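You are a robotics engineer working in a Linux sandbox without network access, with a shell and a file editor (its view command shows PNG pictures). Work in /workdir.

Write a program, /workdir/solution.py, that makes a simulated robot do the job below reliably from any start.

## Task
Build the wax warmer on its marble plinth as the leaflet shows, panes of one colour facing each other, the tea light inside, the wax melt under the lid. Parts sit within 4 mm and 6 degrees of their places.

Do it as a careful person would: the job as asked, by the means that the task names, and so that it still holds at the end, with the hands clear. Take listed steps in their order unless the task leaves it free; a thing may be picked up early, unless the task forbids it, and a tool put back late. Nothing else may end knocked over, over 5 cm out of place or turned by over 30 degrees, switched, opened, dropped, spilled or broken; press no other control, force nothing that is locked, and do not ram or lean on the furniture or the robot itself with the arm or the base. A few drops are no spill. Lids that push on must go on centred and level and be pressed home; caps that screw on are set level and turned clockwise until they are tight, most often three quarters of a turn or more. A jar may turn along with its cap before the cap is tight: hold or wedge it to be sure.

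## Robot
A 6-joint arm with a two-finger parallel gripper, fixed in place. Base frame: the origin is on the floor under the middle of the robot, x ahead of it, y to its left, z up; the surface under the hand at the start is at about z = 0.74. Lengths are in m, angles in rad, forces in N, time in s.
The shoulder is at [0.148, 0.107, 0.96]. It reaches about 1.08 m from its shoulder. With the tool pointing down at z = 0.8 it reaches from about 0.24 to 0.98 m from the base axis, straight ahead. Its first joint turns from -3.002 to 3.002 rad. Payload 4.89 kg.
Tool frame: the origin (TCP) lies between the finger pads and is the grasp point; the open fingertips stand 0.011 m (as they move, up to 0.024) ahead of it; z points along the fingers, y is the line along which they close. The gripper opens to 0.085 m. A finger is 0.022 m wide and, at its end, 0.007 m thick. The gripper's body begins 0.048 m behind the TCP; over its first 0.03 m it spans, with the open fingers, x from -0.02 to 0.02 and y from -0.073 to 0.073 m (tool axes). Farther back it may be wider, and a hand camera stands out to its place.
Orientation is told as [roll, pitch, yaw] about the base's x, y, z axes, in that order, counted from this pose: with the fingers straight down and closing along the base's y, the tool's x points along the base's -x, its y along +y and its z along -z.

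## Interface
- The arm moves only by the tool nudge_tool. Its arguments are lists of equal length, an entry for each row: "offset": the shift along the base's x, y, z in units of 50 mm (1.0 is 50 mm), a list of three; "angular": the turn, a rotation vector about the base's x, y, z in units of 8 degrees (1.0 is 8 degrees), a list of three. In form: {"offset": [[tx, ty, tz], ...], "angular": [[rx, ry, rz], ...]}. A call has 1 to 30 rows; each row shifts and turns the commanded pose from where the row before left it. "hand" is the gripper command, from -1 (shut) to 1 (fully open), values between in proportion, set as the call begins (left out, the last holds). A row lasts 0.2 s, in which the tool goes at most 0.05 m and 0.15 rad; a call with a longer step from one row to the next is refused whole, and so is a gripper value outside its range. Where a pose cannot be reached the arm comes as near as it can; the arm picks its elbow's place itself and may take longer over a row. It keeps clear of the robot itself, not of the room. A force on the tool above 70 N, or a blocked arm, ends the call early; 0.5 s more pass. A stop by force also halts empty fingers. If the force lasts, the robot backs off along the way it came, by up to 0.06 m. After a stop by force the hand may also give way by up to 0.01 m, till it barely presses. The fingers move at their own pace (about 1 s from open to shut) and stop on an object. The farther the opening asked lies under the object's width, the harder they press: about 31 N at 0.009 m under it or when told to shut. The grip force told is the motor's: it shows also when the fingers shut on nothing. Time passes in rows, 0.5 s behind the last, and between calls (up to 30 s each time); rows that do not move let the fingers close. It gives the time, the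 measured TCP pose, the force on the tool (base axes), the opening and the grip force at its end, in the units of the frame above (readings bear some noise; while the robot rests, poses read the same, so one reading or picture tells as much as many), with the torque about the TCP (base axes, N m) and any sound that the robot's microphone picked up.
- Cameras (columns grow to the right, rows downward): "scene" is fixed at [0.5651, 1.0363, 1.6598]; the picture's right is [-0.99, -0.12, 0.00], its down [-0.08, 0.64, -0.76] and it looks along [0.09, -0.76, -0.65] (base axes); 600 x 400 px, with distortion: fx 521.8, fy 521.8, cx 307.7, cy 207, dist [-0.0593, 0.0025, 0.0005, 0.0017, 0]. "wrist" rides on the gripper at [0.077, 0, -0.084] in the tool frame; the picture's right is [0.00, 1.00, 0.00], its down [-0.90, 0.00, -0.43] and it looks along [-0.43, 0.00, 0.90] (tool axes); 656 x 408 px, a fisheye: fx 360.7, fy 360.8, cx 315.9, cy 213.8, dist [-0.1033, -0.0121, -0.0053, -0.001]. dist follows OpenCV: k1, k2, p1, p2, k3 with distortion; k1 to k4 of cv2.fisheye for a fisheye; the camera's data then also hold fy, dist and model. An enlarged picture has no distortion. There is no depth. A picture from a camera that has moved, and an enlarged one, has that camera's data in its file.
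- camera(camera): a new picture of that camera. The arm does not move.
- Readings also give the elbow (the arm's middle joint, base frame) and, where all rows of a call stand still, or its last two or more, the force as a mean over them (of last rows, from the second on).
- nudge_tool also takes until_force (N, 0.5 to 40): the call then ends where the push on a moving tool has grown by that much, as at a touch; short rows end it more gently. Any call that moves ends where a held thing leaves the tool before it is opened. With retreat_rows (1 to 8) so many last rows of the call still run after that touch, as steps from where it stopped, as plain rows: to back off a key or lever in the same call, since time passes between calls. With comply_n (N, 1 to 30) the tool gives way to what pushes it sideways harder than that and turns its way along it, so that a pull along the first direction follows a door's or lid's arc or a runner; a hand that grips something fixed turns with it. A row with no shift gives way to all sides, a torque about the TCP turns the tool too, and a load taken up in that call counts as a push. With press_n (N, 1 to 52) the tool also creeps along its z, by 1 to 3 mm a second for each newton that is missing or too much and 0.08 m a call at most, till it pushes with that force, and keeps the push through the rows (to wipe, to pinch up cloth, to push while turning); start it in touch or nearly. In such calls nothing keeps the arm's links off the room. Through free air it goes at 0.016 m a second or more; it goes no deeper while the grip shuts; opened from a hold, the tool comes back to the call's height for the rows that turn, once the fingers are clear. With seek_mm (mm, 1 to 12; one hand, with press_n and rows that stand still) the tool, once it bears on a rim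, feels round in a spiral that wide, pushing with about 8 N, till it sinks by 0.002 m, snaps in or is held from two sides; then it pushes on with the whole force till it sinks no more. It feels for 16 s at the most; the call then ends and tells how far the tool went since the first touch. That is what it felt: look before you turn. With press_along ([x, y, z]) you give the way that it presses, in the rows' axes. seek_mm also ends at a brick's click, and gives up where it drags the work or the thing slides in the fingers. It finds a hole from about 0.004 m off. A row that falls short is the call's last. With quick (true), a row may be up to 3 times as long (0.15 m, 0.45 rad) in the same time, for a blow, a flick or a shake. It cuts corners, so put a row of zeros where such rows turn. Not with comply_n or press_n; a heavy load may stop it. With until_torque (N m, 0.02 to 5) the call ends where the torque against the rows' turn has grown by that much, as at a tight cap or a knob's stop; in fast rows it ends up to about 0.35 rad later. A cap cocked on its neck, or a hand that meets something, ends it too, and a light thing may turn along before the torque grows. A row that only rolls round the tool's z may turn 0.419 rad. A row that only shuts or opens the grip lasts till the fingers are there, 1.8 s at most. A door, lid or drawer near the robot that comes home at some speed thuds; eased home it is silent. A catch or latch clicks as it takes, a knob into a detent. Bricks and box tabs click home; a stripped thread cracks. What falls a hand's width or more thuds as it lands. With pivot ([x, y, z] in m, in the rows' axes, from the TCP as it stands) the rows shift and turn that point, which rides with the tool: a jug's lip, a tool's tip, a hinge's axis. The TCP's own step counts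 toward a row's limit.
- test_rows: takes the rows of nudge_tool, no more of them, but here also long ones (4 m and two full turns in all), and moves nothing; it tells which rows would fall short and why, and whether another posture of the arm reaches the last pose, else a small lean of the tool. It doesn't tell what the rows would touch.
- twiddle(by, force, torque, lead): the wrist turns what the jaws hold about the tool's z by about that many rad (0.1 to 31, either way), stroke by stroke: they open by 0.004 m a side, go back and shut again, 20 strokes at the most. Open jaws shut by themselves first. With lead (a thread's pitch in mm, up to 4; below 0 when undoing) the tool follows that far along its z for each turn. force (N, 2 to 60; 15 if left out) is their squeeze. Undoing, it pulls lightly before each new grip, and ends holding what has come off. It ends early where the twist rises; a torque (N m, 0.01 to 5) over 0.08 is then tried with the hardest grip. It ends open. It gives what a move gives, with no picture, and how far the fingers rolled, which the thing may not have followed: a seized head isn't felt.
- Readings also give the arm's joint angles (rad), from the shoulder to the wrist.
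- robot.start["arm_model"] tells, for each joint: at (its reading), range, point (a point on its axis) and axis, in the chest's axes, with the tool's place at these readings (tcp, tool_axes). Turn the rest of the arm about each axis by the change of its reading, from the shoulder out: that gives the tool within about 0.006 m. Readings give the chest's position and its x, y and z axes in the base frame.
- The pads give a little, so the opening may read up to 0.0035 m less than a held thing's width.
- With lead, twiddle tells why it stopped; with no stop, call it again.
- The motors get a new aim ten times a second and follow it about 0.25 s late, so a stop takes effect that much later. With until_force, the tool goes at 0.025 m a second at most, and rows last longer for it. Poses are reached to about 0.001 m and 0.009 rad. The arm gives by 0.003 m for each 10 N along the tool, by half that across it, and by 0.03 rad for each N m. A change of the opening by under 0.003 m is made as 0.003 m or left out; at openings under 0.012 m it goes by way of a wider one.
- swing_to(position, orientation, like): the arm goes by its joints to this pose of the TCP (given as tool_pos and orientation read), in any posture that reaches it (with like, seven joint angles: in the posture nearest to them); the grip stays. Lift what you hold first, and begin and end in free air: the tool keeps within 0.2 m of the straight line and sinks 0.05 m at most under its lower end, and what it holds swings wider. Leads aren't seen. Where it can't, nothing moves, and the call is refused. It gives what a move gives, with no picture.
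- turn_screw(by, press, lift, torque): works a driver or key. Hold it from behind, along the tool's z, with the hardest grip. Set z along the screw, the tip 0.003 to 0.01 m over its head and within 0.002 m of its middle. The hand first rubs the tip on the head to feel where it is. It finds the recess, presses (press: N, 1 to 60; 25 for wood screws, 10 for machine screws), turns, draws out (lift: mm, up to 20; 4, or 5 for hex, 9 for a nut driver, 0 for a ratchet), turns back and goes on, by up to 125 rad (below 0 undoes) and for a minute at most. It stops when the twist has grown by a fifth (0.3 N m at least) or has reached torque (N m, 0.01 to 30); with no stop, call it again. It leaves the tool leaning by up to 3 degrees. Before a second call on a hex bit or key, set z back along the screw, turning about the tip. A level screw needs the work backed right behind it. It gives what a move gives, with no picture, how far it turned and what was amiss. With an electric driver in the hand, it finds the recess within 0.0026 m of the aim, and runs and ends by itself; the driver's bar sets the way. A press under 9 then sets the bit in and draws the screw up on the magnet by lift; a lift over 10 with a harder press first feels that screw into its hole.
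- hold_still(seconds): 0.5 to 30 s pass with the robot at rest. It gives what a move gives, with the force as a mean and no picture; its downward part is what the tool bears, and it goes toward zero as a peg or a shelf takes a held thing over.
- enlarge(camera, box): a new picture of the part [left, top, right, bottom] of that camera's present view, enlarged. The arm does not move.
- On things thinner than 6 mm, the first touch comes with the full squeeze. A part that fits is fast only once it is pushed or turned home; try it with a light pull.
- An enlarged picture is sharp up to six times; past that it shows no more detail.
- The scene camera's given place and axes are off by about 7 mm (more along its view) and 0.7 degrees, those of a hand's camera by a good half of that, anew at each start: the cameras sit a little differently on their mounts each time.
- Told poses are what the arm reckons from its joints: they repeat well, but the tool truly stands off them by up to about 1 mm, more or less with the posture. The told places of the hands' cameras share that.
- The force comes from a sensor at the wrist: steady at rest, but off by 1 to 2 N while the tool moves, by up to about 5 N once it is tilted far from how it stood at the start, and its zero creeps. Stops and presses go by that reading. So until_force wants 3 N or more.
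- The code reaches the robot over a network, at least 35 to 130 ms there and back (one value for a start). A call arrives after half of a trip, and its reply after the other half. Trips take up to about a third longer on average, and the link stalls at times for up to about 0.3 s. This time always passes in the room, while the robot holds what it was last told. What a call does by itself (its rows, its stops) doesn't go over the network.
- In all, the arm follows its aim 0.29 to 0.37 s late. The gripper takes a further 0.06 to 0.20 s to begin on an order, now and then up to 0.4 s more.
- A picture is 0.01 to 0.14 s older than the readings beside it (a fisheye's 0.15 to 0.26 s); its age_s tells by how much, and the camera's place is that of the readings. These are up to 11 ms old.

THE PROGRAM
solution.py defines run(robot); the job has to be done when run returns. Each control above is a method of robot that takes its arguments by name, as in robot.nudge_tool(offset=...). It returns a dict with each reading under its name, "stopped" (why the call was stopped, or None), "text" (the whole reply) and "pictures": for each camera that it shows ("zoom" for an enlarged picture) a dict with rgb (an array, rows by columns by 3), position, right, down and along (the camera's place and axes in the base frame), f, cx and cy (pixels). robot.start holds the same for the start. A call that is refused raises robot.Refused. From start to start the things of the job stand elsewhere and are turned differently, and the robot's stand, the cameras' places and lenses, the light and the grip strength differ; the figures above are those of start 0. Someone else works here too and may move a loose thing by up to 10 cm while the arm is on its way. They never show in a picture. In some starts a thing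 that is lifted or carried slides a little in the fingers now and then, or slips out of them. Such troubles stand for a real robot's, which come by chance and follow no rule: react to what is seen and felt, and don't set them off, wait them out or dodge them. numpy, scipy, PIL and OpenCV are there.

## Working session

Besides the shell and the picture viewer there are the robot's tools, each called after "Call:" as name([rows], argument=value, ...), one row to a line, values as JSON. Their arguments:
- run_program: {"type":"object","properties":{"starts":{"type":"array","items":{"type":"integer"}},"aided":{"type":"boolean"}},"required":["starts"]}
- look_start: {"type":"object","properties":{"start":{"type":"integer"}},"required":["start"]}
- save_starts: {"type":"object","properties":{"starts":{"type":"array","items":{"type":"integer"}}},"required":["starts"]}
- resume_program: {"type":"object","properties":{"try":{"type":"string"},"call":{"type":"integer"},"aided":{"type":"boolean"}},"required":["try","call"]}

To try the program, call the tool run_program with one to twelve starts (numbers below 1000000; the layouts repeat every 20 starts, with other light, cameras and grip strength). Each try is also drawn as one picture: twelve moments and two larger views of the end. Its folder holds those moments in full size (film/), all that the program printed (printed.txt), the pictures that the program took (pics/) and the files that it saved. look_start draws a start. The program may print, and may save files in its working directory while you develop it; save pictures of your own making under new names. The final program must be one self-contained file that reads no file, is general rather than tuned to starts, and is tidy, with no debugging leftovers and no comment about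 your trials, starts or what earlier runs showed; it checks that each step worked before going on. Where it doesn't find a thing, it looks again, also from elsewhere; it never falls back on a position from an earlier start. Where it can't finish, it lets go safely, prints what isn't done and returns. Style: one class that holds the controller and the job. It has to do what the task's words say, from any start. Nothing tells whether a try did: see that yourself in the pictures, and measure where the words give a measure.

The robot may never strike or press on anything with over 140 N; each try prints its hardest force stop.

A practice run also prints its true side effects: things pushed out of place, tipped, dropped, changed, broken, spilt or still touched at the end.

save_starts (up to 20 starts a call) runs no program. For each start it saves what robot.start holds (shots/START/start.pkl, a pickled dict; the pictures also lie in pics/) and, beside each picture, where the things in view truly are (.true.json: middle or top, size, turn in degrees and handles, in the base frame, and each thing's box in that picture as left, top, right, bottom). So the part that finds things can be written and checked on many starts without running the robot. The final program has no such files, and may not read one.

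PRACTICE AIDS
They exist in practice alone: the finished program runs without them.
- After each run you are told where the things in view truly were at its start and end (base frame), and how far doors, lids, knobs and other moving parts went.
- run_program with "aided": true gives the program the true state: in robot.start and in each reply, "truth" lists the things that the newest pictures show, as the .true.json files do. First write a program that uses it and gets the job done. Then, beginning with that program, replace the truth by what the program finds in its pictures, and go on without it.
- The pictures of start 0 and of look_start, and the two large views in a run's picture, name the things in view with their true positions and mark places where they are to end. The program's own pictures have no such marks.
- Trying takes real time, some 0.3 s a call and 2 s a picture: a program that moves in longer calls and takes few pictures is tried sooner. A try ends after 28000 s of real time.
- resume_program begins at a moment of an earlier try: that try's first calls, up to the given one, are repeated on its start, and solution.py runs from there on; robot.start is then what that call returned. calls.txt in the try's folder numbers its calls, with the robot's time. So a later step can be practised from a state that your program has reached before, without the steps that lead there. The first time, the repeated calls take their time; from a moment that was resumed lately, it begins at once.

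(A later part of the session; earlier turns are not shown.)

Call:
run_program(starts=[20,21,25,29,30,33,36], aided=true)

```text
start 20: the program ran to its end; ended at 522 s after 250 calls; force stops 0; side effects: none; picture: runs/023_start20/film.png
truly, at the start (base frame, m): marble plinth middle [0.599, -0.003, 0.754], turned -107.0 degrees; grooved post middle [0.799, 0.057, 0.81], turned -96.0 degrees; grooved post middle [0.794, 0.009, 0.81], turned -96.0 degrees; grooved post middle [0.847, 0.052, 0.81], turned -96.0 degrees; grooved post middle [0.842, 0.004, 0.81], turned -96.0 degrees; orange pane middle [0.727, -0.133, 0.792], turned -6.0 degrees; green pane middle [0.723, -0.173, 0.792], turned -6.0 degrees; orange pane middle [0.718, -0.213, 0.792], turned -6.0 degrees; green pane middle [0.714, -0.253, 0.792], turned -6.0 degrees; top frame middle [0.796, 0.243, 0.747], turned 0.0 degrees; candle cup middle [0.841, -0.182, 0.751], turned -55.0 degrees; cream tea light middle [0.608, -0.326, 0.747], turned -103.0 degrees; melting dish middle [0.772, -0.363, 0.753], turned 82.0 degrees; wax melt middle [0.845, -0.475, 0.749], turned -151.0 degrees; pierced lid middle [0.772, 0.398, 0.759], turned 169.0 degrees; pane stand middle [0.72, -0.193, 0.753], turned -6.0 degrees
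truly, at the end (base frame, m): marble plinth middle [0.599, -0.003, 0.754], turned -107.0 degrees; grooved post middle [0.569, 0.055, 0.81], turned -17.0 degrees; grooved post middle [0.542, -0.034, 0.81], turned -107.0 degrees; grooved post middle [0.657, 0.028, 0.81], turned -107.0 degrees; grooved post middle [0.63, -0.061, 0.81], turned -106.0 degrees; orange pane middle [0.727, -0.133, 0.792], turned -6.0 degrees; green pane middle [0.723, -0.173, 0.792], turned -6.0 degrees; orange pane middle [0.718, -0.213, 0.792], turned -6.0 degrees; green pane middle [0.714, -0.253, 0.792], turned -6.0 degrees; top frame middle [0.796, 0.243, 0.747], turned 0.0 degrees; candle cup middle [0.841, -0.182, 0.751], turned -55.0 degrees; cream tea light middle [0.608, -0.326, 0.747], turned -103.0 degrees; melting dish middle [0.772, -0.363, 0.753], turned 82.0 degrees; wax melt middle [0.845, -0.475, 0.749], turned -151.0 degrees; pierced lid middle [0.772, 0.398, 0.759], turned 169.0 degrees; pane stand middle [0.72, -0.193, 0.753], turned -6.0 degrees
Trying again: the post has left the fingers.
OK post
Trying again: the post has left the fingers.
OK post
Trying again: the post has left the fingers.
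OK post
Trying again: the post has left the fingers.
OK post

start 21: the program ran to its end; ended at 655 s after 298 calls; force stops 0; side effects: none; picture: runs/023_start21/film.png
truly, at the start (base frame, m): marble plinth middle [0.811, -0.029, 0.754], turned 96.0 degrees; grooved post middle [0.548, 0.081, 0.81], turned -73.0 degrees; grooved post middle [0.562, 0.035, 0.81], turned -73.0 degrees; grooved post middle [0.594, 0.095, 0.81], turned -73.0 degrees; grooved post middle [0.608, 0.049, 0.81], turned -73.0 degrees; orange pane middle [0.73, -0.19, 0.792], turned -12.0 degrees; green pane middle [0.722, -0.229, 0.792], turned -12.0 degrees; orange pane middle [0.714, -0.268, 0.792], turned -12.0 degrees; green pane middle [0.706, -0.308, 0.792], turned -12.0 degrees; top frame middle [0.639, 0.272, 0.747], turned 36.0 degrees; candle cup middle [0.579, -0.062, 0.751], turned -78.0 degrees; cream tea light middle [0.547, -0.301, 0.747], turned -10.0 degrees; melting dish middle [0.443, -0.107, 0.753], turned -3.0 degrees; wax melt middle [0.714, -0.456, 0.749], turned -170.0 degrees; pierced lid middle [0.61, 0.458, 0.759], turned -76.0 degrees; post block middle [0.578, 0.065, 0.755], turned -73.0 degrees
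truly, at the end (base frame, m): marble plinth middle [0.811, -0.029, 0.754], turned 96.0 degrees; grooved post middle [0.76, 0.012, 0.81], turned 6.0 degrees; grooved post middle [0.77, -0.08, 0.81], turned -84.0 degrees; grooved post middle [0.851, 0.022, 0.81], turned -174.0 degrees; grooved post middle [0.862, -0.069, 0.81], turned -84.0 degrees; orange pane middle [0.73, -0.19, 0.792], turned -12.0 degrees; green pane middle [0.722, -0.229, 0.792], turned -12.0 degrees; orange pane middle [0.714, -0.268, 0.792], turned -12.0 degrees; green pane middle [0.706, -0.308, 0.792], turned -12.0 degrees; top frame middle [0.639, 0.272, 0.747], turned 36.0 degrees; candle cup middle [0.579, -0.062, 0.751], turned -78.0 degrees; cream tea light middle [0.547, -0.301, 0.747], turned -10.0 degrees; melting dish middle [0.443, -0.107, 0.753], turned -3.0 degrees; wax melt middle [0.714, -0.456, 0.749], turned -170.0 degrees; pierced lid middle [0.61, 0.458, 0.759], turned -76.0 degrees; post block middle [0.578, 0.065, 0.755], turned -73.0 degrees
Trying again: the post has left the fingers.
Trying again: the hand cannot get at the post.
OK post
Trying again: the post has left the fingers.
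OK post
Trying again: the post has left the fingers.
OK post
Trying again: the post has left the fingers.
OK post

start 25: the program ran to its end; ended at 793 s after 375 calls; force stops 0; side effects: none; picture: runs/023_start25/film.png
truly, at the start (base frame, m): marble plinth middle [0.828, -0.136, 0.754], turned -87.0 degrees; grooved post middle [0.577, -0.009, 0.81], turned -77.0 degrees; grooved post middle [0.588, -0.056, 0.81], turned -77.0 degrees; grooved post middle [0.624, 0.001, 0.81], turned -77.0 degrees; grooved post middle [0.635, -0.046, 0.81], turned -77.0 degrees; orange pane middle [0.737, -0.28, 0.792], turned 29.0 degrees; green pane middle [0.756, -0.315, 0.792], turned 29.0 degrees; orange pane middle [0.776, -0.35, 0.792], turned 29.0 degrees; green pane middle [0.795, -0.385, 0.792], turned 29.0 degrees; top frame middle [0.636, 0.145, 0.747], turned -118.0 degrees; candle cup middle [0.632, -0.22, 0.751], turned -56.0 degrees; cream tea light middle [0.6, -0.377, 0.747], turned 58.0 degrees; melting dish middle [0.793, -0.491, 0.753], turned -64.0 degrees; wax melt middle [0.504, -0.586, 0.749], turned 39.0 degrees; pierced lid middle [0.564, 0.321, 0.759], turned -22.0 degrees; post block middle [0.606, -0.027, 0.755], turned -77.0 degrees
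truly, at the end (base frame, m): 
Trying again: the post has left the fingers.
OK post
Trying again: the post has left the fingers.
Trying again: the hand cannot get at the post.
Trying again: the hand cannot get at the post.
OK post
Trying again: the post has left the fingers.
Trying again: the post has left the fingers.
OK post
Trying again: the post has left the fingers.
OK post

start 29: the program ran to its end; ended at 512 s after 233 calls; force stops 0; side effects: none; picture: runs/023_start29/film.png
truly, at the start (base frame, m): marble plinth middle [0.641, -0.099, 0.754], turned 173.0 degrees; grooved post middle [0.596, 0.079, 0.81], turned -90.0 degrees; grooved post middle [0.596, 0.031, 0.81], turned -90.0 degrees; grooved post middle [0.644, 0.079, 0.81], turned -90.0 degrees; grooved post middle [0.644, 0.031, 0.81], turned -90.0 degrees; orange pane middle [0.677, -0.239, 0.792], turned 17.0 degrees; green pane middle [0.689, -0.277, 0.792], turned 17.0 degrees; orange pane middle [0.701, -0.315, 0.792], turned 17.0 degrees; green pane middle [0.713, -0.353, 0.792], turned 17.0 degrees; top frame middle [0.777, 0.138, 0.747], turned -11.0 degrees; candle cup middle [0.513, -0.342, 0.751], turned -135.0 degrees; cream tea light middle [0.619, -0.607, 0.747], turned -105.0 degrees; melting dish middle [0.703, -0.492, 0.753], turned 21.0 degrees; wax melt middle [0.562, -0.442, 0.749], turned -131.0 degrees; pierced lid middle [0.542, 0.158, 0.759], turned -176.0 degrees; post block middle [0.62, 0.055, 0.755], turned -90.0 degrees
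truly, at the end (base frame, m): marble plinth middle [0.641, -0.099, 0.754], turned 173.0 degrees; grooved post middle [0.6, -0.048, 0.81], turned -97.0 degrees; grooved post middle [0.59, -0.139, 0.81], turned -6.0 degrees; grooved post middle [0.692, -0.059, 0.81], turned -7.0 degrees; grooved post middle [0.681, -0.15, 0.81], turned -96.0 degrees; orange pane middle [0.677, -0.239, 0.792], turned 17.0 degrees; green pane middle [0.689, -0.277, 0.792], turned 17.0 degrees; orange pane middle [0.701, -0.315, 0.792], turned 17.0 degrees; green pane middle [0.713, -0.353, 0.792], turned 17.0 degrees; top frame middle [0.777, 0.138, 0.747], turned -11.0 degrees; candle cup middle [0.513, -0.342, 0.751], turned -135.0 degrees; cream tea light middle [0.619, -0.607, 0.747], turned -105.0 degrees; melting dish middle [0.703, -0.492, 0.753], turned 21.0 degrees; wax melt middle [0.562, -0.442, 0.749], turned -131.0 degrees; pierced lid middle [0.542, 0.158, 0.759], turned -176.0 degrees; post block middle [0.62, 0.055, 0.755], turned -90.0 degrees
Trying again: the post has left the fingers.
OK post
Trying again: the post has left the fingers.
OK post
Trying again: the post has left the fingers.
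OK post
Trying again: the post has left the fingers.
OK post

start 30: the program ran to its end; ended at 583 s after 279 calls; force stops 0; side effects: none; picture: runs/023_start30/film.png
truly, at the start (base frame, m): marble plinth middle [0.601, -0.096, 0.754], turned 71.0 degrees; grooved post middle [0.536, 0.082, 0.81], turned -96.0 degrees; grooved post middle [0.53, 0.035, 0.81], turned -96.0 degrees; grooved post middle [0.583, 0.077, 0.81], turned -96.0 degrees; grooved post middle [0.578, 0.029, 0.81], turned -96.0 degrees; orange pane middle [0.586, -0.231, 0.792], turned -4.0 degrees; green pane middle [0.583, -0.271, 0.792], turned -4.0 degrees; orange pane middle [0.581, -0.311, 0.792], turned -4.0 degrees; green pane middle [0.578, -0.351, 0.792], turned -4.0 degrees; top frame middle [0.551, 0.244, 0.747], turned 104.0 degrees; candle cup middle [0.72, -0.526, 0.751], turned -5.0 degrees; cream tea light middle [0.79, -0.212, 0.747], turned -48.0 degrees; melting dish middle [0.776, -0.1, 0.753], turned -45.0 degrees; wax melt middle [0.563, -0.423, 0.749], turned 165.0 degrees; pierced lid middle [0.682, 0.456, 0.759], turned -8.0 degrees; pane stand middle [0.582, -0.291, 0.753], turned -4.0 degrees
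truly, at the end (base frame, m): marble plinth middle [0.601, -0.096, 0.754], turned 71.0 degrees; grooved post middle [0.573, -0.038, 0.81], turned -110.0 degrees; grooved post middle [0.543, -0.124, 0.81], turned -109.0 degrees; grooved post middle [0.66, -0.068, 0.81], turned -19.0 degrees; grooved post middle [0.629, -0.155, 0.81], turned -110.0 degrees; orange pane middle [0.586, -0.231, 0.792], turned -4.0 degrees; green pane middle [0.583, -0.271, 0.792], turned -4.0 degrees; orange pane middle [0.581, -0.311, 0.792], turned -4.0 degrees; green pane middle [0.578, -0.351, 0.792], turned -4.0 degrees; top frame middle [0.551, 0.244, 0.747], turned 104.0 degrees; candle cup middle [0.72, -0.526, 0.751], turned -5.0 degrees; cream tea light middle [0.79, -0.212, 0.747], turned -48.0 degrees; melting dish middle [0.776, -0.1, 0.753], turned -45.0 degrees; wax melt middle [0.563, -0.423, 0.749], turned 165.0 degrees; pierced lid middle [0.682, 0.456, 0.759], turned -8.0 degrees; post block middle [0.557, 0.056, 0.755], turned -96.0 degrees
Trying again: the post has left the fingers.
Trying again: the hand cannot get at the post.
OK post
Trying again: the post has left the fingers.
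OK post
Trying again: the post has left the fingers.
OK post
Trying again: the post has left the fingers.
OK post

start 33: the program ran to its end; ended at 498 s after 255 calls; force stops 0; side effects: none; picture: runs/023_start33/film.png
truly, at the start (base frame, m): marble plinth middle [0.745, -0.106, 0.754], turned 91.0 degrees; grooved post middle [0.535, -0.01, 0.81], turned -83.0 degrees; grooved post middle [0.541, -0.058, 0.81], turned -83.0 degrees; grooved post middle [0.583, -0.004, 0.81], turned -83.0 degrees; grooved post middle [0.588, -0.052, 0.81], turned -83.0 degrees; orange pane middle [0.614, -0.238, 0.792], turned 14.0 degrees; green pane middle [0.624, -0.276, 0.792], turned 14.0 degrees; orange pane middle [0.633, -0.315, 0.792], turned 14.0 degrees; green pane middle [0.643, -0.354, 0.792], turned 14.0 degrees; top frame middle [0.691, 0.184, 0.747], turned -41.0 degrees; candle cup middle [0.748, -0.252, 0.751], turned 137.0 degrees; cream tea light middle [0.594, -0.146, 0.747], turned 8.0 degrees; melting dish middle [0.423, -0.435, 0.753], turned -18.0 degrees; wax melt middle [0.851, -0.448, 0.749], turned -26.0 degrees; pierced lid middle [0.453, 0.325, 0.759], turned 25.0 degrees; post block middle [0.562, -0.031, 0.755], turned -83.0 degrees
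truly, at the end (base frame, m): marble plinth middle [0.745, -0.106, 0.754], turned 91.0 degrees; grooved post middle [0.699, -0.06, 0.81], turned 1.0 degrees; grooved post middle [0.439, 0.15, 0.802], turned 79.0 degrees; grooved post middle [0.79, -0.059, 0.81], turned -89.0 degrees; grooved post middle [0.792, -0.152, 0.81], turned -89.0 degrees; orange pane middle [0.615, -0.238, 0.792], turned 14.0 degrees; green pane middle [0.624, -0.276, 0.792], turned 14.0 degrees; orange pane middle [0.633, -0.315, 0.792], turned 14.0 degrees; green pane middle [0.643, -0.354, 0.792], turned 14.0 degrees; top frame middle [0.691, 0.184, 0.747], turned -41.0 degrees; candle cup middle [0.748, -0.252, 0.751], turned 137.0 degrees; cream tea light middle [0.594, -0.146, 0.747], turned 8.0 degrees; melting dish middle [0.423, -0.435, 0.753], turned -18.0 degrees; wax melt middle [0.851, -0.448, 0.749], turned -26.0 degrees; pierced lid middle [0.453, 0.325, 0.759], turned 25.0 degrees; post block middle [0.562, -0.031, 0.755], turned -83.0 degrees
Trying again: the post has left the fingers.
OK post
Trying again: the post has left the fingers.
OK post
Trying again: the post has left the fingers.
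OK post
Trying again: the post has left the fingers.
Trying again: the arm does not reach the place.
Trying again: the arm does not reach the place.
Trying again: the arm does not reach the place.
Trying again: the arm does not reach the place.
Trying again: the arm does not reach the place.
FAILED the post could not be built in

start 36: the program ran to its end; ended at 559 s after 254 calls; force stops 0; side effects: none; picture: runs/023_start36/film.png
truly, at the start (base frame, m): marble plinth middle [0.801, -0.15, 0.754], turned -141.0 degrees; grooved post middle [0.567, -0.065, 0.81], turned -64.0 degrees; grooved post middle [0.588, -0.108, 0.81], turned -64.0 degrees; grooved post middle [0.611, -0.044, 0.81], turned -64.0 degrees; grooved post middle [0.631, -0.087, 0.81], turned -64.0 degrees; orange pane middle [0.703, -0.31, 0.792], turned -14.0 degrees; green pane middle [0.693, -0.348, 0.792], turned -14.0 degrees; orange pane middle [0.683, -0.387, 0.792], turned -14.0 degrees; green pane middle [0.673, -0.426, 0.792], turned -14.0 degrees; top frame middle [0.647, 0.165, 0.747], turned 82.0 degrees; candle cup middle [0.832, -0.383, 0.751], turned -35.0 degrees; cream tea light middle [0.483, -0.487, 0.747], turned -72.0 degrees; melting dish middle [0.712, -0.576, 0.753], turned 177.0 degrees; wax melt middle [0.519, -0.255, 0.749], turned -125.0 degrees; pierced lid middle [0.559, 0.356, 0.759], turned 131.0 degrees; post block middle [0.599, -0.076, 0.755], turned -64.0 degrees
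truly, at the end (base frame, m): marble plinth middle [0.801, -0.15, 0.754], turned -141.0 degrees; grooved post middle [0.736, -0.143, 0.81], turned 38.0 degrees; grooved post middle [0.794, -0.215, 0.81], turned -51.0 degrees; grooved post middle [0.808, -0.085, 0.81], turned 38.0 degrees; grooved post middle [0.865, -0.157, 0.81], turned -142.0 degrees; orange pane middle [0.703, -0.31, 0.792], turned -14.0 degrees; green pane middle [0.693, -0.348, 0.792], turned -14.0 degrees; orange pane middle [0.683, -0.387, 0.792], turned -14.0 degrees; green pane middle [0.673, -0.426, 0.792], turned -14.0 degrees; top frame middle [0.647, 0.165, 0.747], turned 82.0 degrees; candle cup middle [0.832, -0.383, 0.751], turned -35.0 degrees; cream tea light middle [0.483, -0.487, 0.747], turned -72.0 degrees; melting dish middle [0.712, -0.576, 0.753], turned 177.0 degrees; wax melt middle [0.519, -0.255, 0.749], turned -125.0 degrees; pierced lid middle [0.559, 0.356, 0.759], turned 131.0 degrees; post block middle [0.599, -0.076, 0.755], turned -64.0 degrees
Trying again: the post has left the fingers.
OK post
Trying again: the post has left the fingers.
OK post
Trying again: the post has left the fingers.
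OK post
Trying again: the post has left the fingers.
OK post
```

```bash
cd /workdir && grep -vE "^ *[0-9.]+ +(fit#|set_opening|survey|find|seek)" runs/023_start33/log.txt | tail -52 | sed 's/cpu.*//' | cut -c1-200; tail -8 runs/023_start25/log.txt | cut -c1-200
```

```text
 425.2   around [ 594. -168.  767.] 4
 425.2 TRUTH post {(0.699, -0.06, 0.81): (0, 1.0), (0.591, -0.177, 0.77): (83, 7.0), (0.79, -0.059, 0.81): (0, -89.0), (0.792, -0.152, 0.81): (0, -89.0)}
 425.2   look_for post ([593.1, -176.7, 769.1, 62.2, 64.3, -62.4], 'tilt 84', None) 
 425.2 approach post
 425.2   choose_grip post (0.018, [-19.8, 0.0, 74.2, 0.0, -68.0, 0.0], None) 
 451.0   travel [589.8, -202.1, 837.1, 15.5, 8.9, -80.8] 
 451.0   spot post (True, [585.4, -115.6, 762.4, 62.2, 64.3, -62.4]) 
 451.0 take post
 454.2   settle [-0.3, 0.5, 0.9, -0.1, 0.3, 0.1] 
 457.5   feel (False, 'left', [-0.2, 0.2, 0.7], 'F', [-0.1, 0.5, 0.8], [-0.12, 0.01, 0.01]) 
 461.5   feel (False, 'left', [-0.5, 0.1, 0.6], 'F', [-0.2, 0.9, -0.1], [-0.13, -0.02, 0.0]) 
 461.5 put post
 467.9   travel [419.9, 155.3, 843.3, -8.7, -67.5, -13.5] 
 467.9   measure_hold (None, [-61.9, -0.8, -44.3, 0.0, 69.3, 1.0]) 
 471.4 settle RAISES the arm does not reach the place
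 471.4 lower RAISES the arm does not reach the place
 471.4 put RAISES the arm does not reach the place
 471.4 set_down
 471.4 put post
 472.7   travel [419.8, 155.3, 843.2, -8.7, -67.3, -13.6] 
 472.7   measure_hold (None, [-61.7, -0.7, -44.9, 0.1, 69.0, 1.0]) 
 476.2 settle RAISES the arm does not reach the place
 476.2 lower RAISES the arm does not reach the place
 476.2 put RAISES the arm does not reach the place
 476.2 set_down RAISES the arm does not reach the place
 476.2 set_down
 476.2 put post
 477.5   travel [419.8, 155.3, 843.2, -8.7, -67.3, -13.6] 
 477.5   measure_hold (None, [-61.7, -0.7, -44.9, 0.2, 69.0, 1.1]) 
 481.0 settle RAISES the arm does not reach the place
 481.0 lower RAISES the arm does not reach the place
 481.0 put RAISES the arm does not reach the place
 481.0 set_down RAISES the arm does not reach the place
 481.0 set_down
 481.0 put post
 482.3   travel [419.8, 155.3, 843.2, -8.6, -67.4, -13.5] 
 482.3   measure_hold (None, [-61.8, -0.7, -44.8, 0.2, 69.0, 1.1]) 
 485.9 settle RAISES the arm does not reach the place
 485.9 lower RAISES the arm does not reach the place
 485.9 put RAISES the arm does not reach the place
 485.9 set_down RAISES the arm does not reach the place
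 485.9 set_down
 485.9 put post
 487.1   travel [419.8, 155.3, 843.2, -8.7, -67.3, -13.6] 
 487.1   measure_hold (None, [-61.7, -0.7, -44.8, 0.3, 69.0, 1.2]) 
 490.7 settle RAISES the arm does not reach the place
 490.7 lower RAISES the arm does not reach the place
 490.7 put RAISES the arm does not reach the place
 490.7 set_down RAISES the arm does not reach the place
 490.7 install RAISES the post could not be built in
 490.7 withdraw
 494.1   feel (False, 'left', [94.4, 0.6, 38.6], 'F', [-0.1, 1.1, -0.7], [0.01, -0.13, -0.19]) 
 775.6   fit#171 562 [4.0, 4.0, 0.0, 0.0, 0.0, 1.5] d [-0.2, -0.7, -0.0, -0.0, -0.0, 0.2] q 0.69 n 200
 781.3   settle [0.5, -0.2, -0.6, 0.2, -0.1, 0.1] cpu 0.0
 785.6   feel (False, 'left', [0.4, -0.4, 3.1], 'F', [-1.3, 1.8, 6.8], [-0.14, -0.02, -0.04]) cpu 0.0
 785.6   lower post True cpu 0.0
 787.8   set_opening (0.027, 0.0272, 0.0) cpu 0.0
 790.3   fit#172 792 [3, 3, 4, 4, 4, 4] d [0.2, 0.4, -0.5, 0.1, 0.2, 0.4] q 0.86 n 354
 790.3   is_seated post True cpu 0.3
 790.3 withdraw
```

View /workdir/runs/023_start25/film.png

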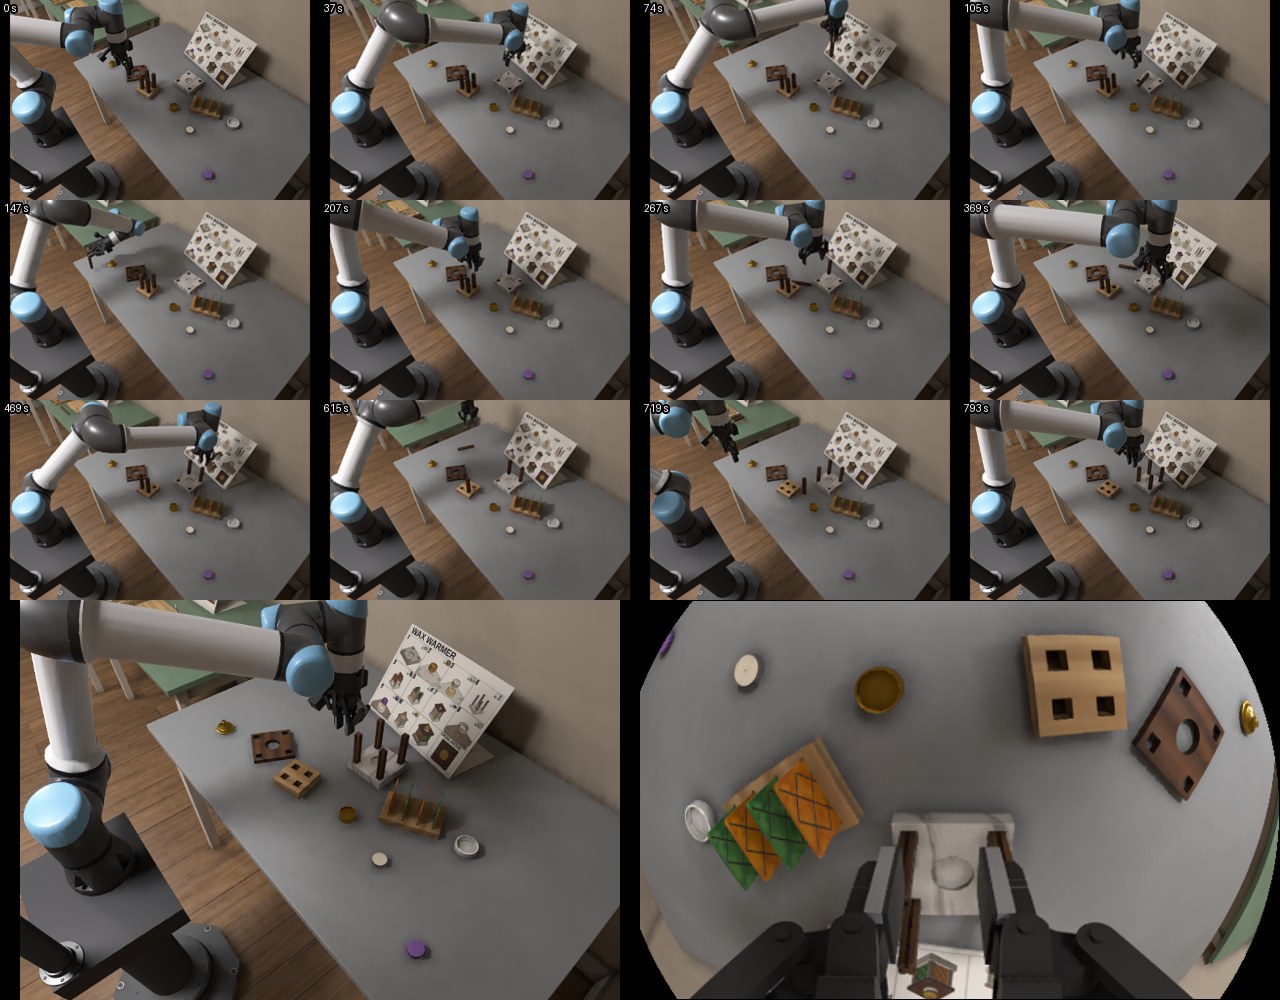

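```bash
cd /workdir && cat build.sh && wc -l src/* && cat src/a_head.py
```

```text
#!/bin/bash
cd /workdir; cat src/a_head.py src/b_vision.py src/c_job.py > vis.py
if [ "$1" = final ]; then cp vis.py solution.py; else cat vis.py src/z_dev.py $1 > solution.py; fi
python -c "import solution"
  456 src/a_head.py
  389 src/b_vision.py
  725 src/c_job.py
   63 src/p.py
   15 src/p1.py
   46 src/p2.py
   45 src/p3.py
   18 src/p4.py
   61 src/z_dev.py
 1818 total
"""Builds the wax warmer on its plinth, in the order of the leaflet.

Every part is found by fitting its known edges to pictures of the hand camera,
which is calibrated on the plinth first. A part is measured again in the fingers
before it is lowered into its place by feel, and is looked at afterwards.

Poses are 4 x 4 matrices. A part's frame lies in the middle of its foot, z up.
"""
import itertools
import math
from types import SimpleNamespace as Record

import cv2
import numpy as np
from scipy.ndimage import gaussian_filter, map_coordinates
from scipy.optimize import least_squares
from scipy.spatial.distance import cdist
from scipy.spatial.transform import Rotation

MM = 1e-3
DEG = math.pi / 180
QUARTER = math.pi / 2
TABLE = 0.74


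# ---------------------------------------------------------------- geometry

def shift(x=0.0, y=0.0, z=0.0):
    pose = np.eye(4)
    pose[:3, 3] = x, y, z
    return pose


def turn(x=0.0, y=0.0, z=0.0):
    """The turn by a rotation vector."""
    pose = np.eye(4)
    pose[:3, :3] = Rotation.from_rotvec([x, y, z]).as_matrix()
    return pose


def level(x, y, z, yaw=0.0):
    return shift(x, y, z) @ turn(z=yaw)


def twist(six):
    return shift(*six[:3]) @ turn(*six[3:6])


def inverse(pose):
    return np.linalg.inv(pose)


def moved(pose, points):
    return np.asarray(points) @ pose[:3, :3].T + pose[:3, 3]


def yaw_of(pose):
    return math.atan2(pose[1, 0], pose[0, 0])


def tilt_of(pose):
    return math.acos(min(1.0, max(-1.0, pose[2, 2])))


def wrap(angle, period=2 * math.pi):
    return (angle + period / 2) % period - period / 2


def apart(a, b):
    """Level distance between two poses."""
    return float(np.linalg.norm(a[:2, 3] - b[:2, 3]))


def box(pose, low, high):
    """A box from corner to corner in the frame of pose, as its middle and half sizes."""
    low, high = np.asarray(low, float), np.asarray(high, float)
    return pose @ shift(*(low + high) / 2), np.abs(high - low) / 2


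def box_points(boxes, spacing):
    """Points that cover the faces of the boxes."""
    points = []
    for pose, half in boxes:
        axes = [np.linspace(-h, h, max(2, int(math.ceil(2 * h / spacing)) + 1)) for h in half]
        grid = np.stack(np.meshgrid(*axes), -1).reshape(-1, 3)
        points.append(moved(pose, grid[(np.abs(grid) > half - 1e-9).any(1)]))
    return np.concatenate(points)


def distance_to(boxes, points):
    """Distance from each point to the nearest box; below zero inside one."""
    nearest = np.full(len(points), 1.0)
    for pose, half in boxes:
        over = np.abs((points - pose[:3, 3]) @ pose[:3, :3]) - half
        outside = np.linalg.norm(np.maximum(over, 0), axis=1)
        nearest = np.minimum(nearest, outside + np.minimum(over.max(1), 0))
    return nearest


def hidden_by(boxes, eye, points):
    """Which points have one of the boxes between them and the eye."""
    hidden = np.zeros(len(points), bool)
    for pose, half in boxes:
        start = (eye - pose[:3, 3]) @ pose[:3, :3]
        way = (points - eye) @ pose[:3, :3] + 1e-12
        a, b = (-half - start) / way, (half - start) / way
        enter, leave = np.minimum(a, b).max(1), np.maximum(a, b).min(1)
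        hidden |= (enter < leave) & (leave > 0) & (enter < 0.992)
    return hidden


# ------------------------------------------------------------ edge models
# An edge model has a row for each point on an edge: the point, the edge's
# direction, the normals of the two faces that meet there, and whether the edge
# also shows as a crease when both faces are seen. Sizes are given in mm, and a
# face by its normal's angle from z: 0 a top, 90 an outer and -90 an inner wall.

def edge_rows(points, directions, normal_a, normal_b, crease):
    columns = np.broadcast_arrays(np.asarray(points) * MM, directions, normal_a, normal_b)
    return np.column_stack(columns + (np.full(len(points), float(crease)),))


def face(outward, angle):
    return np.asarray(outward) * math.sin(angle * DEG) + np.array([0, 0, math.cos(angle * DEG)])


def line(a, b, normal_a, normal_b, spacing=2.0, crease=True):
    a, b = np.asarray(a, float), np.asarray(b, float)
    length = np.linalg.norm(b - a)
    count = max(1, round(length / spacing))
    along = (np.arange(count)[:, None] + 0.5) / count
    return edge_rows(a + along * (b - a), (b - a) / length, normal_a, normal_b, crease)


def ring(radius, z, faces, spacing=2.0, crease=True):
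    angles = np.linspace(0, 2 * math.pi, round(2 * math.pi * radius / spacing), endpoint=False)
    outward = np.column_stack([np.cos(angles), np.sin(angles), 0 * angles])
    return edge_rows(radius * outward + [0, 0, z], np.cross([0, 0, 1], outward),
                     face(outward, faces[0]), face(outward, faces[1]), crease)


def placed(pose, edges):
    turned = edges[:, 3:12].reshape(-1, 3) @ pose[:3, :3].T
    return np.column_stack([moved(pose, edges[:, :3]), turned.reshape(-1, 9), edges[:, 12]])


def around(edges, times=4):
    return np.vstack([placed(turn(z=2 * math.pi * k / times), edges) for k in range(times)])


def side(x, span, z, faces, spacing=2.0, crease=True):
    """A level edge that faces +x and runs over the span in y."""
    return line((x, span[0], z), (x, span[1], z), face([1, 0, 0], faces[0]),
                face([1, 0, 0], faces[1]), spacing, crease)


def rectangle(half_x, half_y, z, faces, spacing=2.0):
    return np.vstack([
        around(side(half_x, (1.5 - half_y, half_y - 1.5), z, faces, spacing), 2),
        placed(turn(z=QUARTER), around(side(half_y, (1.5 - half_x, half_x - 1.5), z, faces, spacing), 2))])


def slab(half_x, half_y, height):
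    return np.vstack([rectangle(half_x - 0.2, half_y - 0.2, height - 0.2, (0, 90), 3.0),
                      rectangle(half_x - 0.2, half_y - 0.2, 0.2, (90, 180), 3.0)])


def post_edges():
    """The edges of a post, which has chamfers and a groove on each side."""
    parts = [side(5, (-1.6, 1.6), 124, (0, 90), 0.5)]
    for s in (-1, 1):
        span = (2.6 * s, 6.6 * s)
        parts += [side(9, span, 122, (45, 90), 0.6, crease=False),
                  side(7.1, span, 124, (0, 45), 1.2),
                  line((5.3, 2.1 * s, 124), (7, 2.1 * s, 124), (0, 0, 1), (0, -s, 0), 0.45),
                  line((7.2, 2.1 * s, 123.9), (8.8, 2.1 * s, 122.2), (0.7, 0, 0.7), (0, -s, 0), 0.6),
                  line((9, 2.1 * s, 4), (9, 2.1 * s, 121), (1, 0, 0), (0, -s, 0), 4.0),
                  line((9, 7.1 * s, 4), (9, 7.1 * s, 121), (1, 0, 0), (0.7, 0.7 * s, 0), 4.0, crease=False),
                  side(9, span, 2, (90, 135), 0.4, crease=False),
                  side(7.1, span, 0, (135, 180), 0.4, crease=False)]
    return around(np.vstack(parts))


def pane_edges(edge_on=False):
    """The edges of a pane, which stands in its x-z plane and has its corners cut off. Seen edge on,
    it is these corners that tell how it is shifted and turned in its plane."""
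    outline = [(-37, 0), (37, 0), (40, 3), (40, 85), (37, 88), (-37, 88), (-40, 85), (-40, 3)]
    normals = [np.array([math.sin(k * 45 * DEG), 0, -math.cos(k * 45 * DEG)]) for k in range(8)]
    parts = []
    for k, (x, z) in enumerate(outline):
        next_x, next_z = outline[(k + 1) % 8]
        parts.append(line((x, -1, z), (x, 1, z), normals[k - 1], normals[k], 0.15 if edge_on else 0.2, edge_on))
        if k % 2 == 0:
            parts += [line((x, 1.5 * s, z), (next_x, 1.5 * s, next_z), normals[k], (0, s, 0), 3.0, crease=False)
                      for s in (-1, 1)]
    return np.vstack(parts)


def leaflet_edges():
    """The outline of the leaning sheet, from the middle of its foot; it faces -x."""
    corners = [(0, -210, 0.5), (0, 210, 0.5), (134, 210, 265), (134, -210, 265)]
    normal = face([-1, 0, 0], LEAFLET_SLOPE / DEG)
    return np.vstack([line(corners[k - 1], corners[k], normal, -normal, 8.0) for k in range(4)])


def leaflet_foot():
    """The sheet's foot. Rows that run across it beyond its ends count against longer edges."""
    foot = side(0, (-330, 330), 0, (0, 90), 4.0)
    foot[np.abs(foot[:, 1]) > 0.21, 3:6] = 1, 0, 0
    return foot


# --------------------------------------------------------------- the parts

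LEAFLET_SLOPE = 63.2 * DEG
QUADRANTS = ((1, 1), (1, -1), (-1, 1), (-1, -1))
CORNERS = [(46 * MM * x, 46 * MM * y) for x, y in QUADRANTS]
BLOCK_HOLES = [shift(24 * MM * x, 24 * MM * y, 8 * MM) for x, y in QUADRANTS]
STAND_SLOTS = [shift(0, y * MM, 8 * MM) for y in (-60, -20, 20, 60)]
SLOT_MOUTH = rectangle(41, 2.3, 18, (0, -90), 6.0)
POST_TOP = post_edges()[post_edges()[:, 2] > 0.1]
PANE_EDGE_ON = pane_edges(edge_on=True)

# Colours are log(R / G) and log(G / B) against the grey of the table: a middle and its leeway.
COLOURS = {
    "pale": ((0.03, 0.04), (0.1, 0.12)), "cream": ((0.06, 0.12), (0.08, 0.1)),
    "purple": ((0.36, -0.52), (0.25, 0.34)), "brass": ((0.36, 1.3), (0.27, 0.65)),
    "walnut": ((0.43, 0.4), (0.24, 0.27)), "oak": ((0.24, 0.35), (0.15, 0.17)),
    "orange": ((0.58, 1.15), (0.3, 0.62)), "green": ((-0.44, 0.72), (0.38, 0.55)),
}


def kind_of_thing(size, sides, edges, colours, patch, coarse=None, boxes=None, reversible=False, grain=1):
    """Size in mm; how many of its sides look alike (0: round); its edges; its colours and the patch
    that shows them; coarse edges to seek it by; the boxes it fills; whether either end may be up; and
    how rough its edges are."""
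    size = np.array(size) * MM
    spins = [turn(z=2 * math.pi * k / (sides or 24)) for k in range(sides or 24)]
    flips = [shift(z=size[2]) @ turn(x=math.pi) @ spin for spin in spins if reversible]
    return Record(size=size, sides=sides, edges=np.vstack(edges), colours=colours.split(), patch=patch[:, :3],
                  coarse=np.vstack(edges) if coarse is None else coarse, spins=spins, likenesses=spins + flips,
                  reversible=reversible, grain=grain,
                  boxes=boxes or [box(np.eye(4), size * [-0.5, -0.5, 0], size * [0.5, 0.5, 1])])


def spots(radius, z):
    return ring(radius, z, (0, 0), radius / 3)


def holes(half, z):
    return np.vstack([placed(shift(*corner), rectangle(half, half, z, (0, -90), 1.5)) for corner in CORNERS])


KINDS = {
    "plinth": kind_of_thing(
        (128, 128, 28), 4, [slab(64, 64, 28), holes(9.5, 27.8), ring(23.7, 27.8, (0, -90), 3.0)],
        "pale", spots(33, 28)),
    "leaflet": kind_of_thing(
        (193, 420, 265), 1, [leaflet_edges()], "pale", side(-15, (-200, 200), 0, (0, 0), 10),
        coarse=leaflet_foot(),
        boxes=[box(turn(y=-LEAFLET_SLOPE), (0, -0.21, -0.06), (0.297, 0.21, 0)),
               box(np.eye(4), (0.06, -0.21, 0), (0.195, 0.21, 0.12))]),
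    "post block": kind_of_thing(
        (100, 100, 30), 4, [slab(50, 50, 30)], "oak", rectangle(44, 44, 30, (0, 0), 12)),
    "pane stand": kind_of_thing(
        (100, 160, 26), 2, [slab(50, 80, 26)] + [placed(slot, SLOT_MOUTH) for slot in STAND_SLOTS],
        "oak", rectangle(46, 75, 26, (0, 0), 12), coarse=slab(50, 80, 26)),
    "candle cup": kind_of_thing(
        (46, 46, 23), 0, [ring(22.4, 23, (0, 90)), ring(20.1, 23, (0, -90)), ring(22.6, 0.3, (90, 180))],
        "brass", spots(12, 20)),
    "tea light": kind_of_thing(
        (38, 38, 15), 0, [ring(19.1, 15, (0, 90), 1.5), ring(18.1, 14.8, (0, -90), 3.0),
                          ring(19, 0.2, (90, 180), 1.5)],
        "cream", spots(11, 15)),
    "post": kind_of_thing(
        (18, 18, 124), 4, [post_edges()], "walnut", spots(3, 124),
        coarse=rectangle(8.3, 8.3, 124, (0, 90), 2.0), reversible=True),
    "pane": kind_of_thing(
        (80, 3, 88), 2, [pane_edges()], "orange green", line((-32, 0, 82), (32, 0, 82), 0, 0, 3),
        coarse=line((-38, 0, 88), (38, 0, 88), (0, 0, 1), (0, 1, 0), 5.0), reversible=True),
    "top frame": kind_of_thing(
        (128, 128, 14), 4, [slab(64, 64, 14), holes(10.1, 13.8), ring(23.9, 13.8, (0, -90))],
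        "walnut", spots(36, 14), reversible=True),
    "melting dish": kind_of_thing(
        (58, 58, 26), 0, [ring(29, 25, (30, 90)), ring(25.7, 26, (0, -90)), ring(28.6, 8, (90, 180))],
        "pale", spots(14, 16)),
    "wax melt": kind_of_thing(
        (38, 38, 19), 0, [ring(18.3, 18.4, (0, 90), 1.5, crease=False), ring(18.3, 0.5, (90, 180), 1.5)],
        "purple", spots(11, 19), reversible=True, grain=2),
    "lid": kind_of_thing(
        (58, 58, 38), 0, [ring(29, 8.5, (20, 90)), ring(28.8, 6.5, (90, 180)), ring(25.4, 10, (20, 90)),
                          ring(7.6, 37, (30, 90), crease=False)],
        "brass", spots(21, 18)),
}


def new_thing(kind, host=None, place=np.eye(4)):
    """A thing that stands at a place in its host, or by itself; it is not found yet."""
    return Record(name=kind, sort=kind, kind=KINDS[kind], colours=KINDS[kind].colours, host=host,
                  pose=place if host is None else host.pose @ place, found=False, fitted=False,
                  misses=0, views=[], failed_grips=[])


def body(thing, pose=None):
    """The boxes that a thing fills."""
    return [((thing.pose if pose is None else pose) @ middle, half) for middle, half in thing.kind.boxes]


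def middle_of(thing, pose=None):
    return (thing.pose if pose is None else pose) @ shift(z=thing.kind.size[2] / 2)


def lies_at(thing, pose, goal, distance, angle):
    """Whether the pose is the goal, within a distance and an angle, or looks the same."""
    off = inverse(middle_of(thing, goal)) @ middle_of(thing, pose)
    angles = [Rotation.from_matrix((off @ like)[:3, :3]).magnitude() if thing.kind.sides else tilt_of(off @ like)
              for like in thing.kind.likenesses]
    return np.linalg.norm(off[:3, 3]) < distance and min(angles) < angle


def yaws_of(kind, spacing=3):
    """The yaws, so many degrees apart, at which an upright thing looks different."""
    return np.arange(-180 / kind.sides, 180 / kind.sides, spacing) * DEG if kind.sides else np.zeros(1)


def floors_at(point, boxes):
    """The heights of the table and of the tops of the broad, low boxes near a point."""
    return np.array([TABLE] + [pose[2, 3] + half[2] for pose, half in boxes
                               if half[2] < half[:2].min() > 0.04 and apart(pose, shift(*point)) < 0.11])


def laid_flat(thing, pose, boxes):
    """The pose with a face flat on the table or on one of the boxes, if it is nearly so."""
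    axis = max(np.vstack([pose[:3, :3].T, -pose[:3, :3].T]), key=lambda axis: axis[2])
    middle = middle_of(thing, pose)[:3, 3]
    flat = shift(*middle) @ turn(*np.cross(axis, [0, 0, 1])) @ shift(*-middle) @ pose
    gap = min(box_points(body(thing, flat), 1)[:, 2].min() - floors_at(middle, boxes), key=abs)
    return shift(z=-gap) @ flat if axis[2] > math.cos(3 * DEG) and abs(gap) < 2 * MM else pose


def seat_of(step):
    """The pose that a step gives its part."""
    return step.place if step.host is None else step.host.pose @ step.place


# ------------------------------------------------------------ arm and hand
# The hand's frame lies in the TCP. With the fingers straight down, z is up, y is
# the line along which they close, and the camera sits on the -x side.

SHOULDER = np.array([0.06, 0.0, 0.96])
UPPER_ARM, FOREARM = 0.425, 0.392
PAD = 11 * MM


def tip_length(opening):
    """How far the fingertips stand ahead of the TCP; they swing on links."""
    link, shut = 0.05715, -5.5 * DEG
    sine = math.sin(shut) + opening / 2 / link
    return 0.0243 - link * (math.cos(shut) - math.sqrt(1 - sine * sine))


def finger_boxes(hand, opening):
    tip, half = -tip_length(opening), opening / 2
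    return [each for s in (-1, 1) for each in (
        box(hand, (-PAD, s * half, tip), (PAD, s * (half + 0.0075), tip + 0.039)),
        box(hand, (-0.0135, s * (half + 0.007), tip + 0.017), (0.0135, s * (half + 0.018), tip + 0.05)),
        box(hand, (-0.02, s * (half + 0.002), tip + 0.04), (0.02, s * (half + 0.031), 0.05)))]


def hand_points(opening):
    """Points on the fingers, the gripper's body, the camera and the wrist."""
    origin = np.eye(4)
    bulk = [box(origin, (-0.02, -0.073, 0.048), (0.02, 0.073, 0.078)),
            box(origin, (-0.04, -0.065, 0.078), (0.04, 0.065, 0.12)),
            box(origin, (-0.104, -0.025, 0.068), (-0.04, 0.025, 0.125)),
            box(origin, (-0.045, -0.045, 0.12), (0.045, 0.045, 0.3))]
    return np.vstack([box_points(finger_boxes(origin, opening), 9 * MM), box_points(bulk, 20 * MM)])


def arm_at(hand):
    """The reach that the arm has to spare at this pose, and points under its wrist and forearm."""
    wrist = moved(hand, [0, 0, 0.242]) - SHOULDER
    heading = math.atan2(wrist[1], wrist[0]) - math.asin(0.134 / max(math.hypot(*wrist[:2]), 0.135))
    ahead, aside = turn(z=heading)[:3, :2].T
    link = np.cross(aside, hand[:3, 2])
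    joint = wrist - 0.1 * link / np.linalg.norm(link)
    out, up = joint @ ahead, joint[2]
    span = math.hypot(out, up)
    bend = math.acos(np.clip((UPPER_ARM ** 2 + span ** 2 - FOREARM ** 2) / (2 * UPPER_ARM * span), -1, 1))
    elbow = UPPER_ARM * face(ahead, (math.atan2(out, up) - bend) / DEG)
    inner = joint - 0.127 * aside
    line_of_arm = np.vstack([np.linspace(joint, inner - 0.04 * aside, 6), np.linspace(inner, elbow, 12)])
    skin = 0.05 * np.array([[0, 0, -1.1], ahead, -ahead, aside, -aside])
    roll = wrap(math.atan2(link @ hand[:3, 1], link @ hand[:3, 0]) + yaw_of(hand)) - yaw_of(hand)
    spare = min(UPPER_ARM + FOREARM - span, span - 0.17, out - 0.08, 0.1 * (165 * DEG - abs(roll)),
                0.3 * (np.linalg.norm(link) - 0.51))
    return spare, (SHOULDER + line_of_arm[:, None] + skin).reshape(-1, 3)


def new_grip(width, lean, x, y, z, edgewise=False):
    """A grip, given in mm and degrees: the hand leans about its closing line, with the middle of its
    fingertips at x, y, z of the part. It closes along the part's y or, edgewise, along its x."""
    tips = turn(z=QUARTER * edgewise) @ shift(x * MM, y * MM, z * MM)
    return Record(width=width * MM, edgewise=edgewise, tips=tips[:3, 3],
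                  pose=tips @ turn(y=lean * DEG) @ shift(z=tip_length(width * MM)))


def top_grips(width, height, y=0, reach=11):
    """Grips from above, with the fingertips at a height over the part's foot; a leaning tip's lower
    corner goes past the part's middle by reach."""
    return [new_grip(width, lean, np.sign(lean) * (reach - 11) * math.cos(lean * DEG), y,
                     height + PAD / MM * abs(math.sin(lean * DEG))) for lean in (0, -8, 8, -16, 16, -24, 24, -32, 32)]


def slant_grips(width, reach, z, edgewise=False):
    """Grips for a part that has fallen over; the tips go past its middle by no more than reach."""
    return [new_grip(width, s * lean, s * (PAD / MM * math.cos(lean * DEG) - reach), 0, z, edgewise)
            for lean in (16, 28, 36, 44, 52, 60, 68) for s in (-1, 1)]


# For each part the grips to build it in with, and those that only serve to stand it up again.
GRIPS = {
    "candle cup": (top_grips(45.6, 9, reach=6), slant_grips(45.6, 11, 12)),
    "tea light": (top_grips(38.1, 6, reach=6), slant_grips(38.1, 10, 12)),
    "post": (top_grips(18, 100), slant_grips(18, 7, 95) + slant_grips(18, 7, 65)),
    "pane": (top_grips(3, 63), slant_grips(3, -12, 58) + slant_grips(3, -18, 42) + [
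        grip for reach in (9, 1) for z in (52, 70) for grip in slant_grips(80, reach, z, True)]),
    "top frame": (top_grips(43, 2, -42.5, reach=6), []),
    "melting dish": (top_grips(58, 11, reach=6), slant_grips(58, 11, 14)),
    "wax melt": (top_grips(37.2, 9.5, reach=6), slant_grips(37.2, 11, 12)),
    "lid": (top_grips(15.6, 26, reach=6), slant_grips(15.6, 8, 32)),
}


def between(start, goal, stride, swing):
    """Even steps from start to goal, the short way through yaw 0."""
    angles = [Rotation.from_matrix(pose[:3, :3]).as_euler("xyz") for pose in (start, goal)]
    count = math.ceil(max(np.linalg.norm(goal[:3, 3] - start[:3, 3]) / stride,
                          np.abs(angles[1] - angles[0]).sum() / swing, 0.5))
    steps = np.tile(np.eye(4), (count, 1, 1))
    steps[:, :3, :3] = Rotation.from_euler("xyz", np.linspace(*angles, count + 1)[1:]).as_matrix()
    steps[:, :3, 3] = np.linspace(start[:3, 3], goal[:3, 3], count + 1)[1:]
    return list(steps)


def within_reach(hand, pull=0.0):
    """The pose drawn toward the robot by pull, and on till the arm reaches it."""
    inward = SHOULDER[:2] - hand[:2, 3]
    inward /= np.linalg.norm(inward)
    for extra in np.arange(0, 0.3, 0.005):
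        drawn = shift(*(pull + extra) * inward) @ hand
        if arm_at(drawn)[0] > 4 * MM:
            return drawn
    return hand
```

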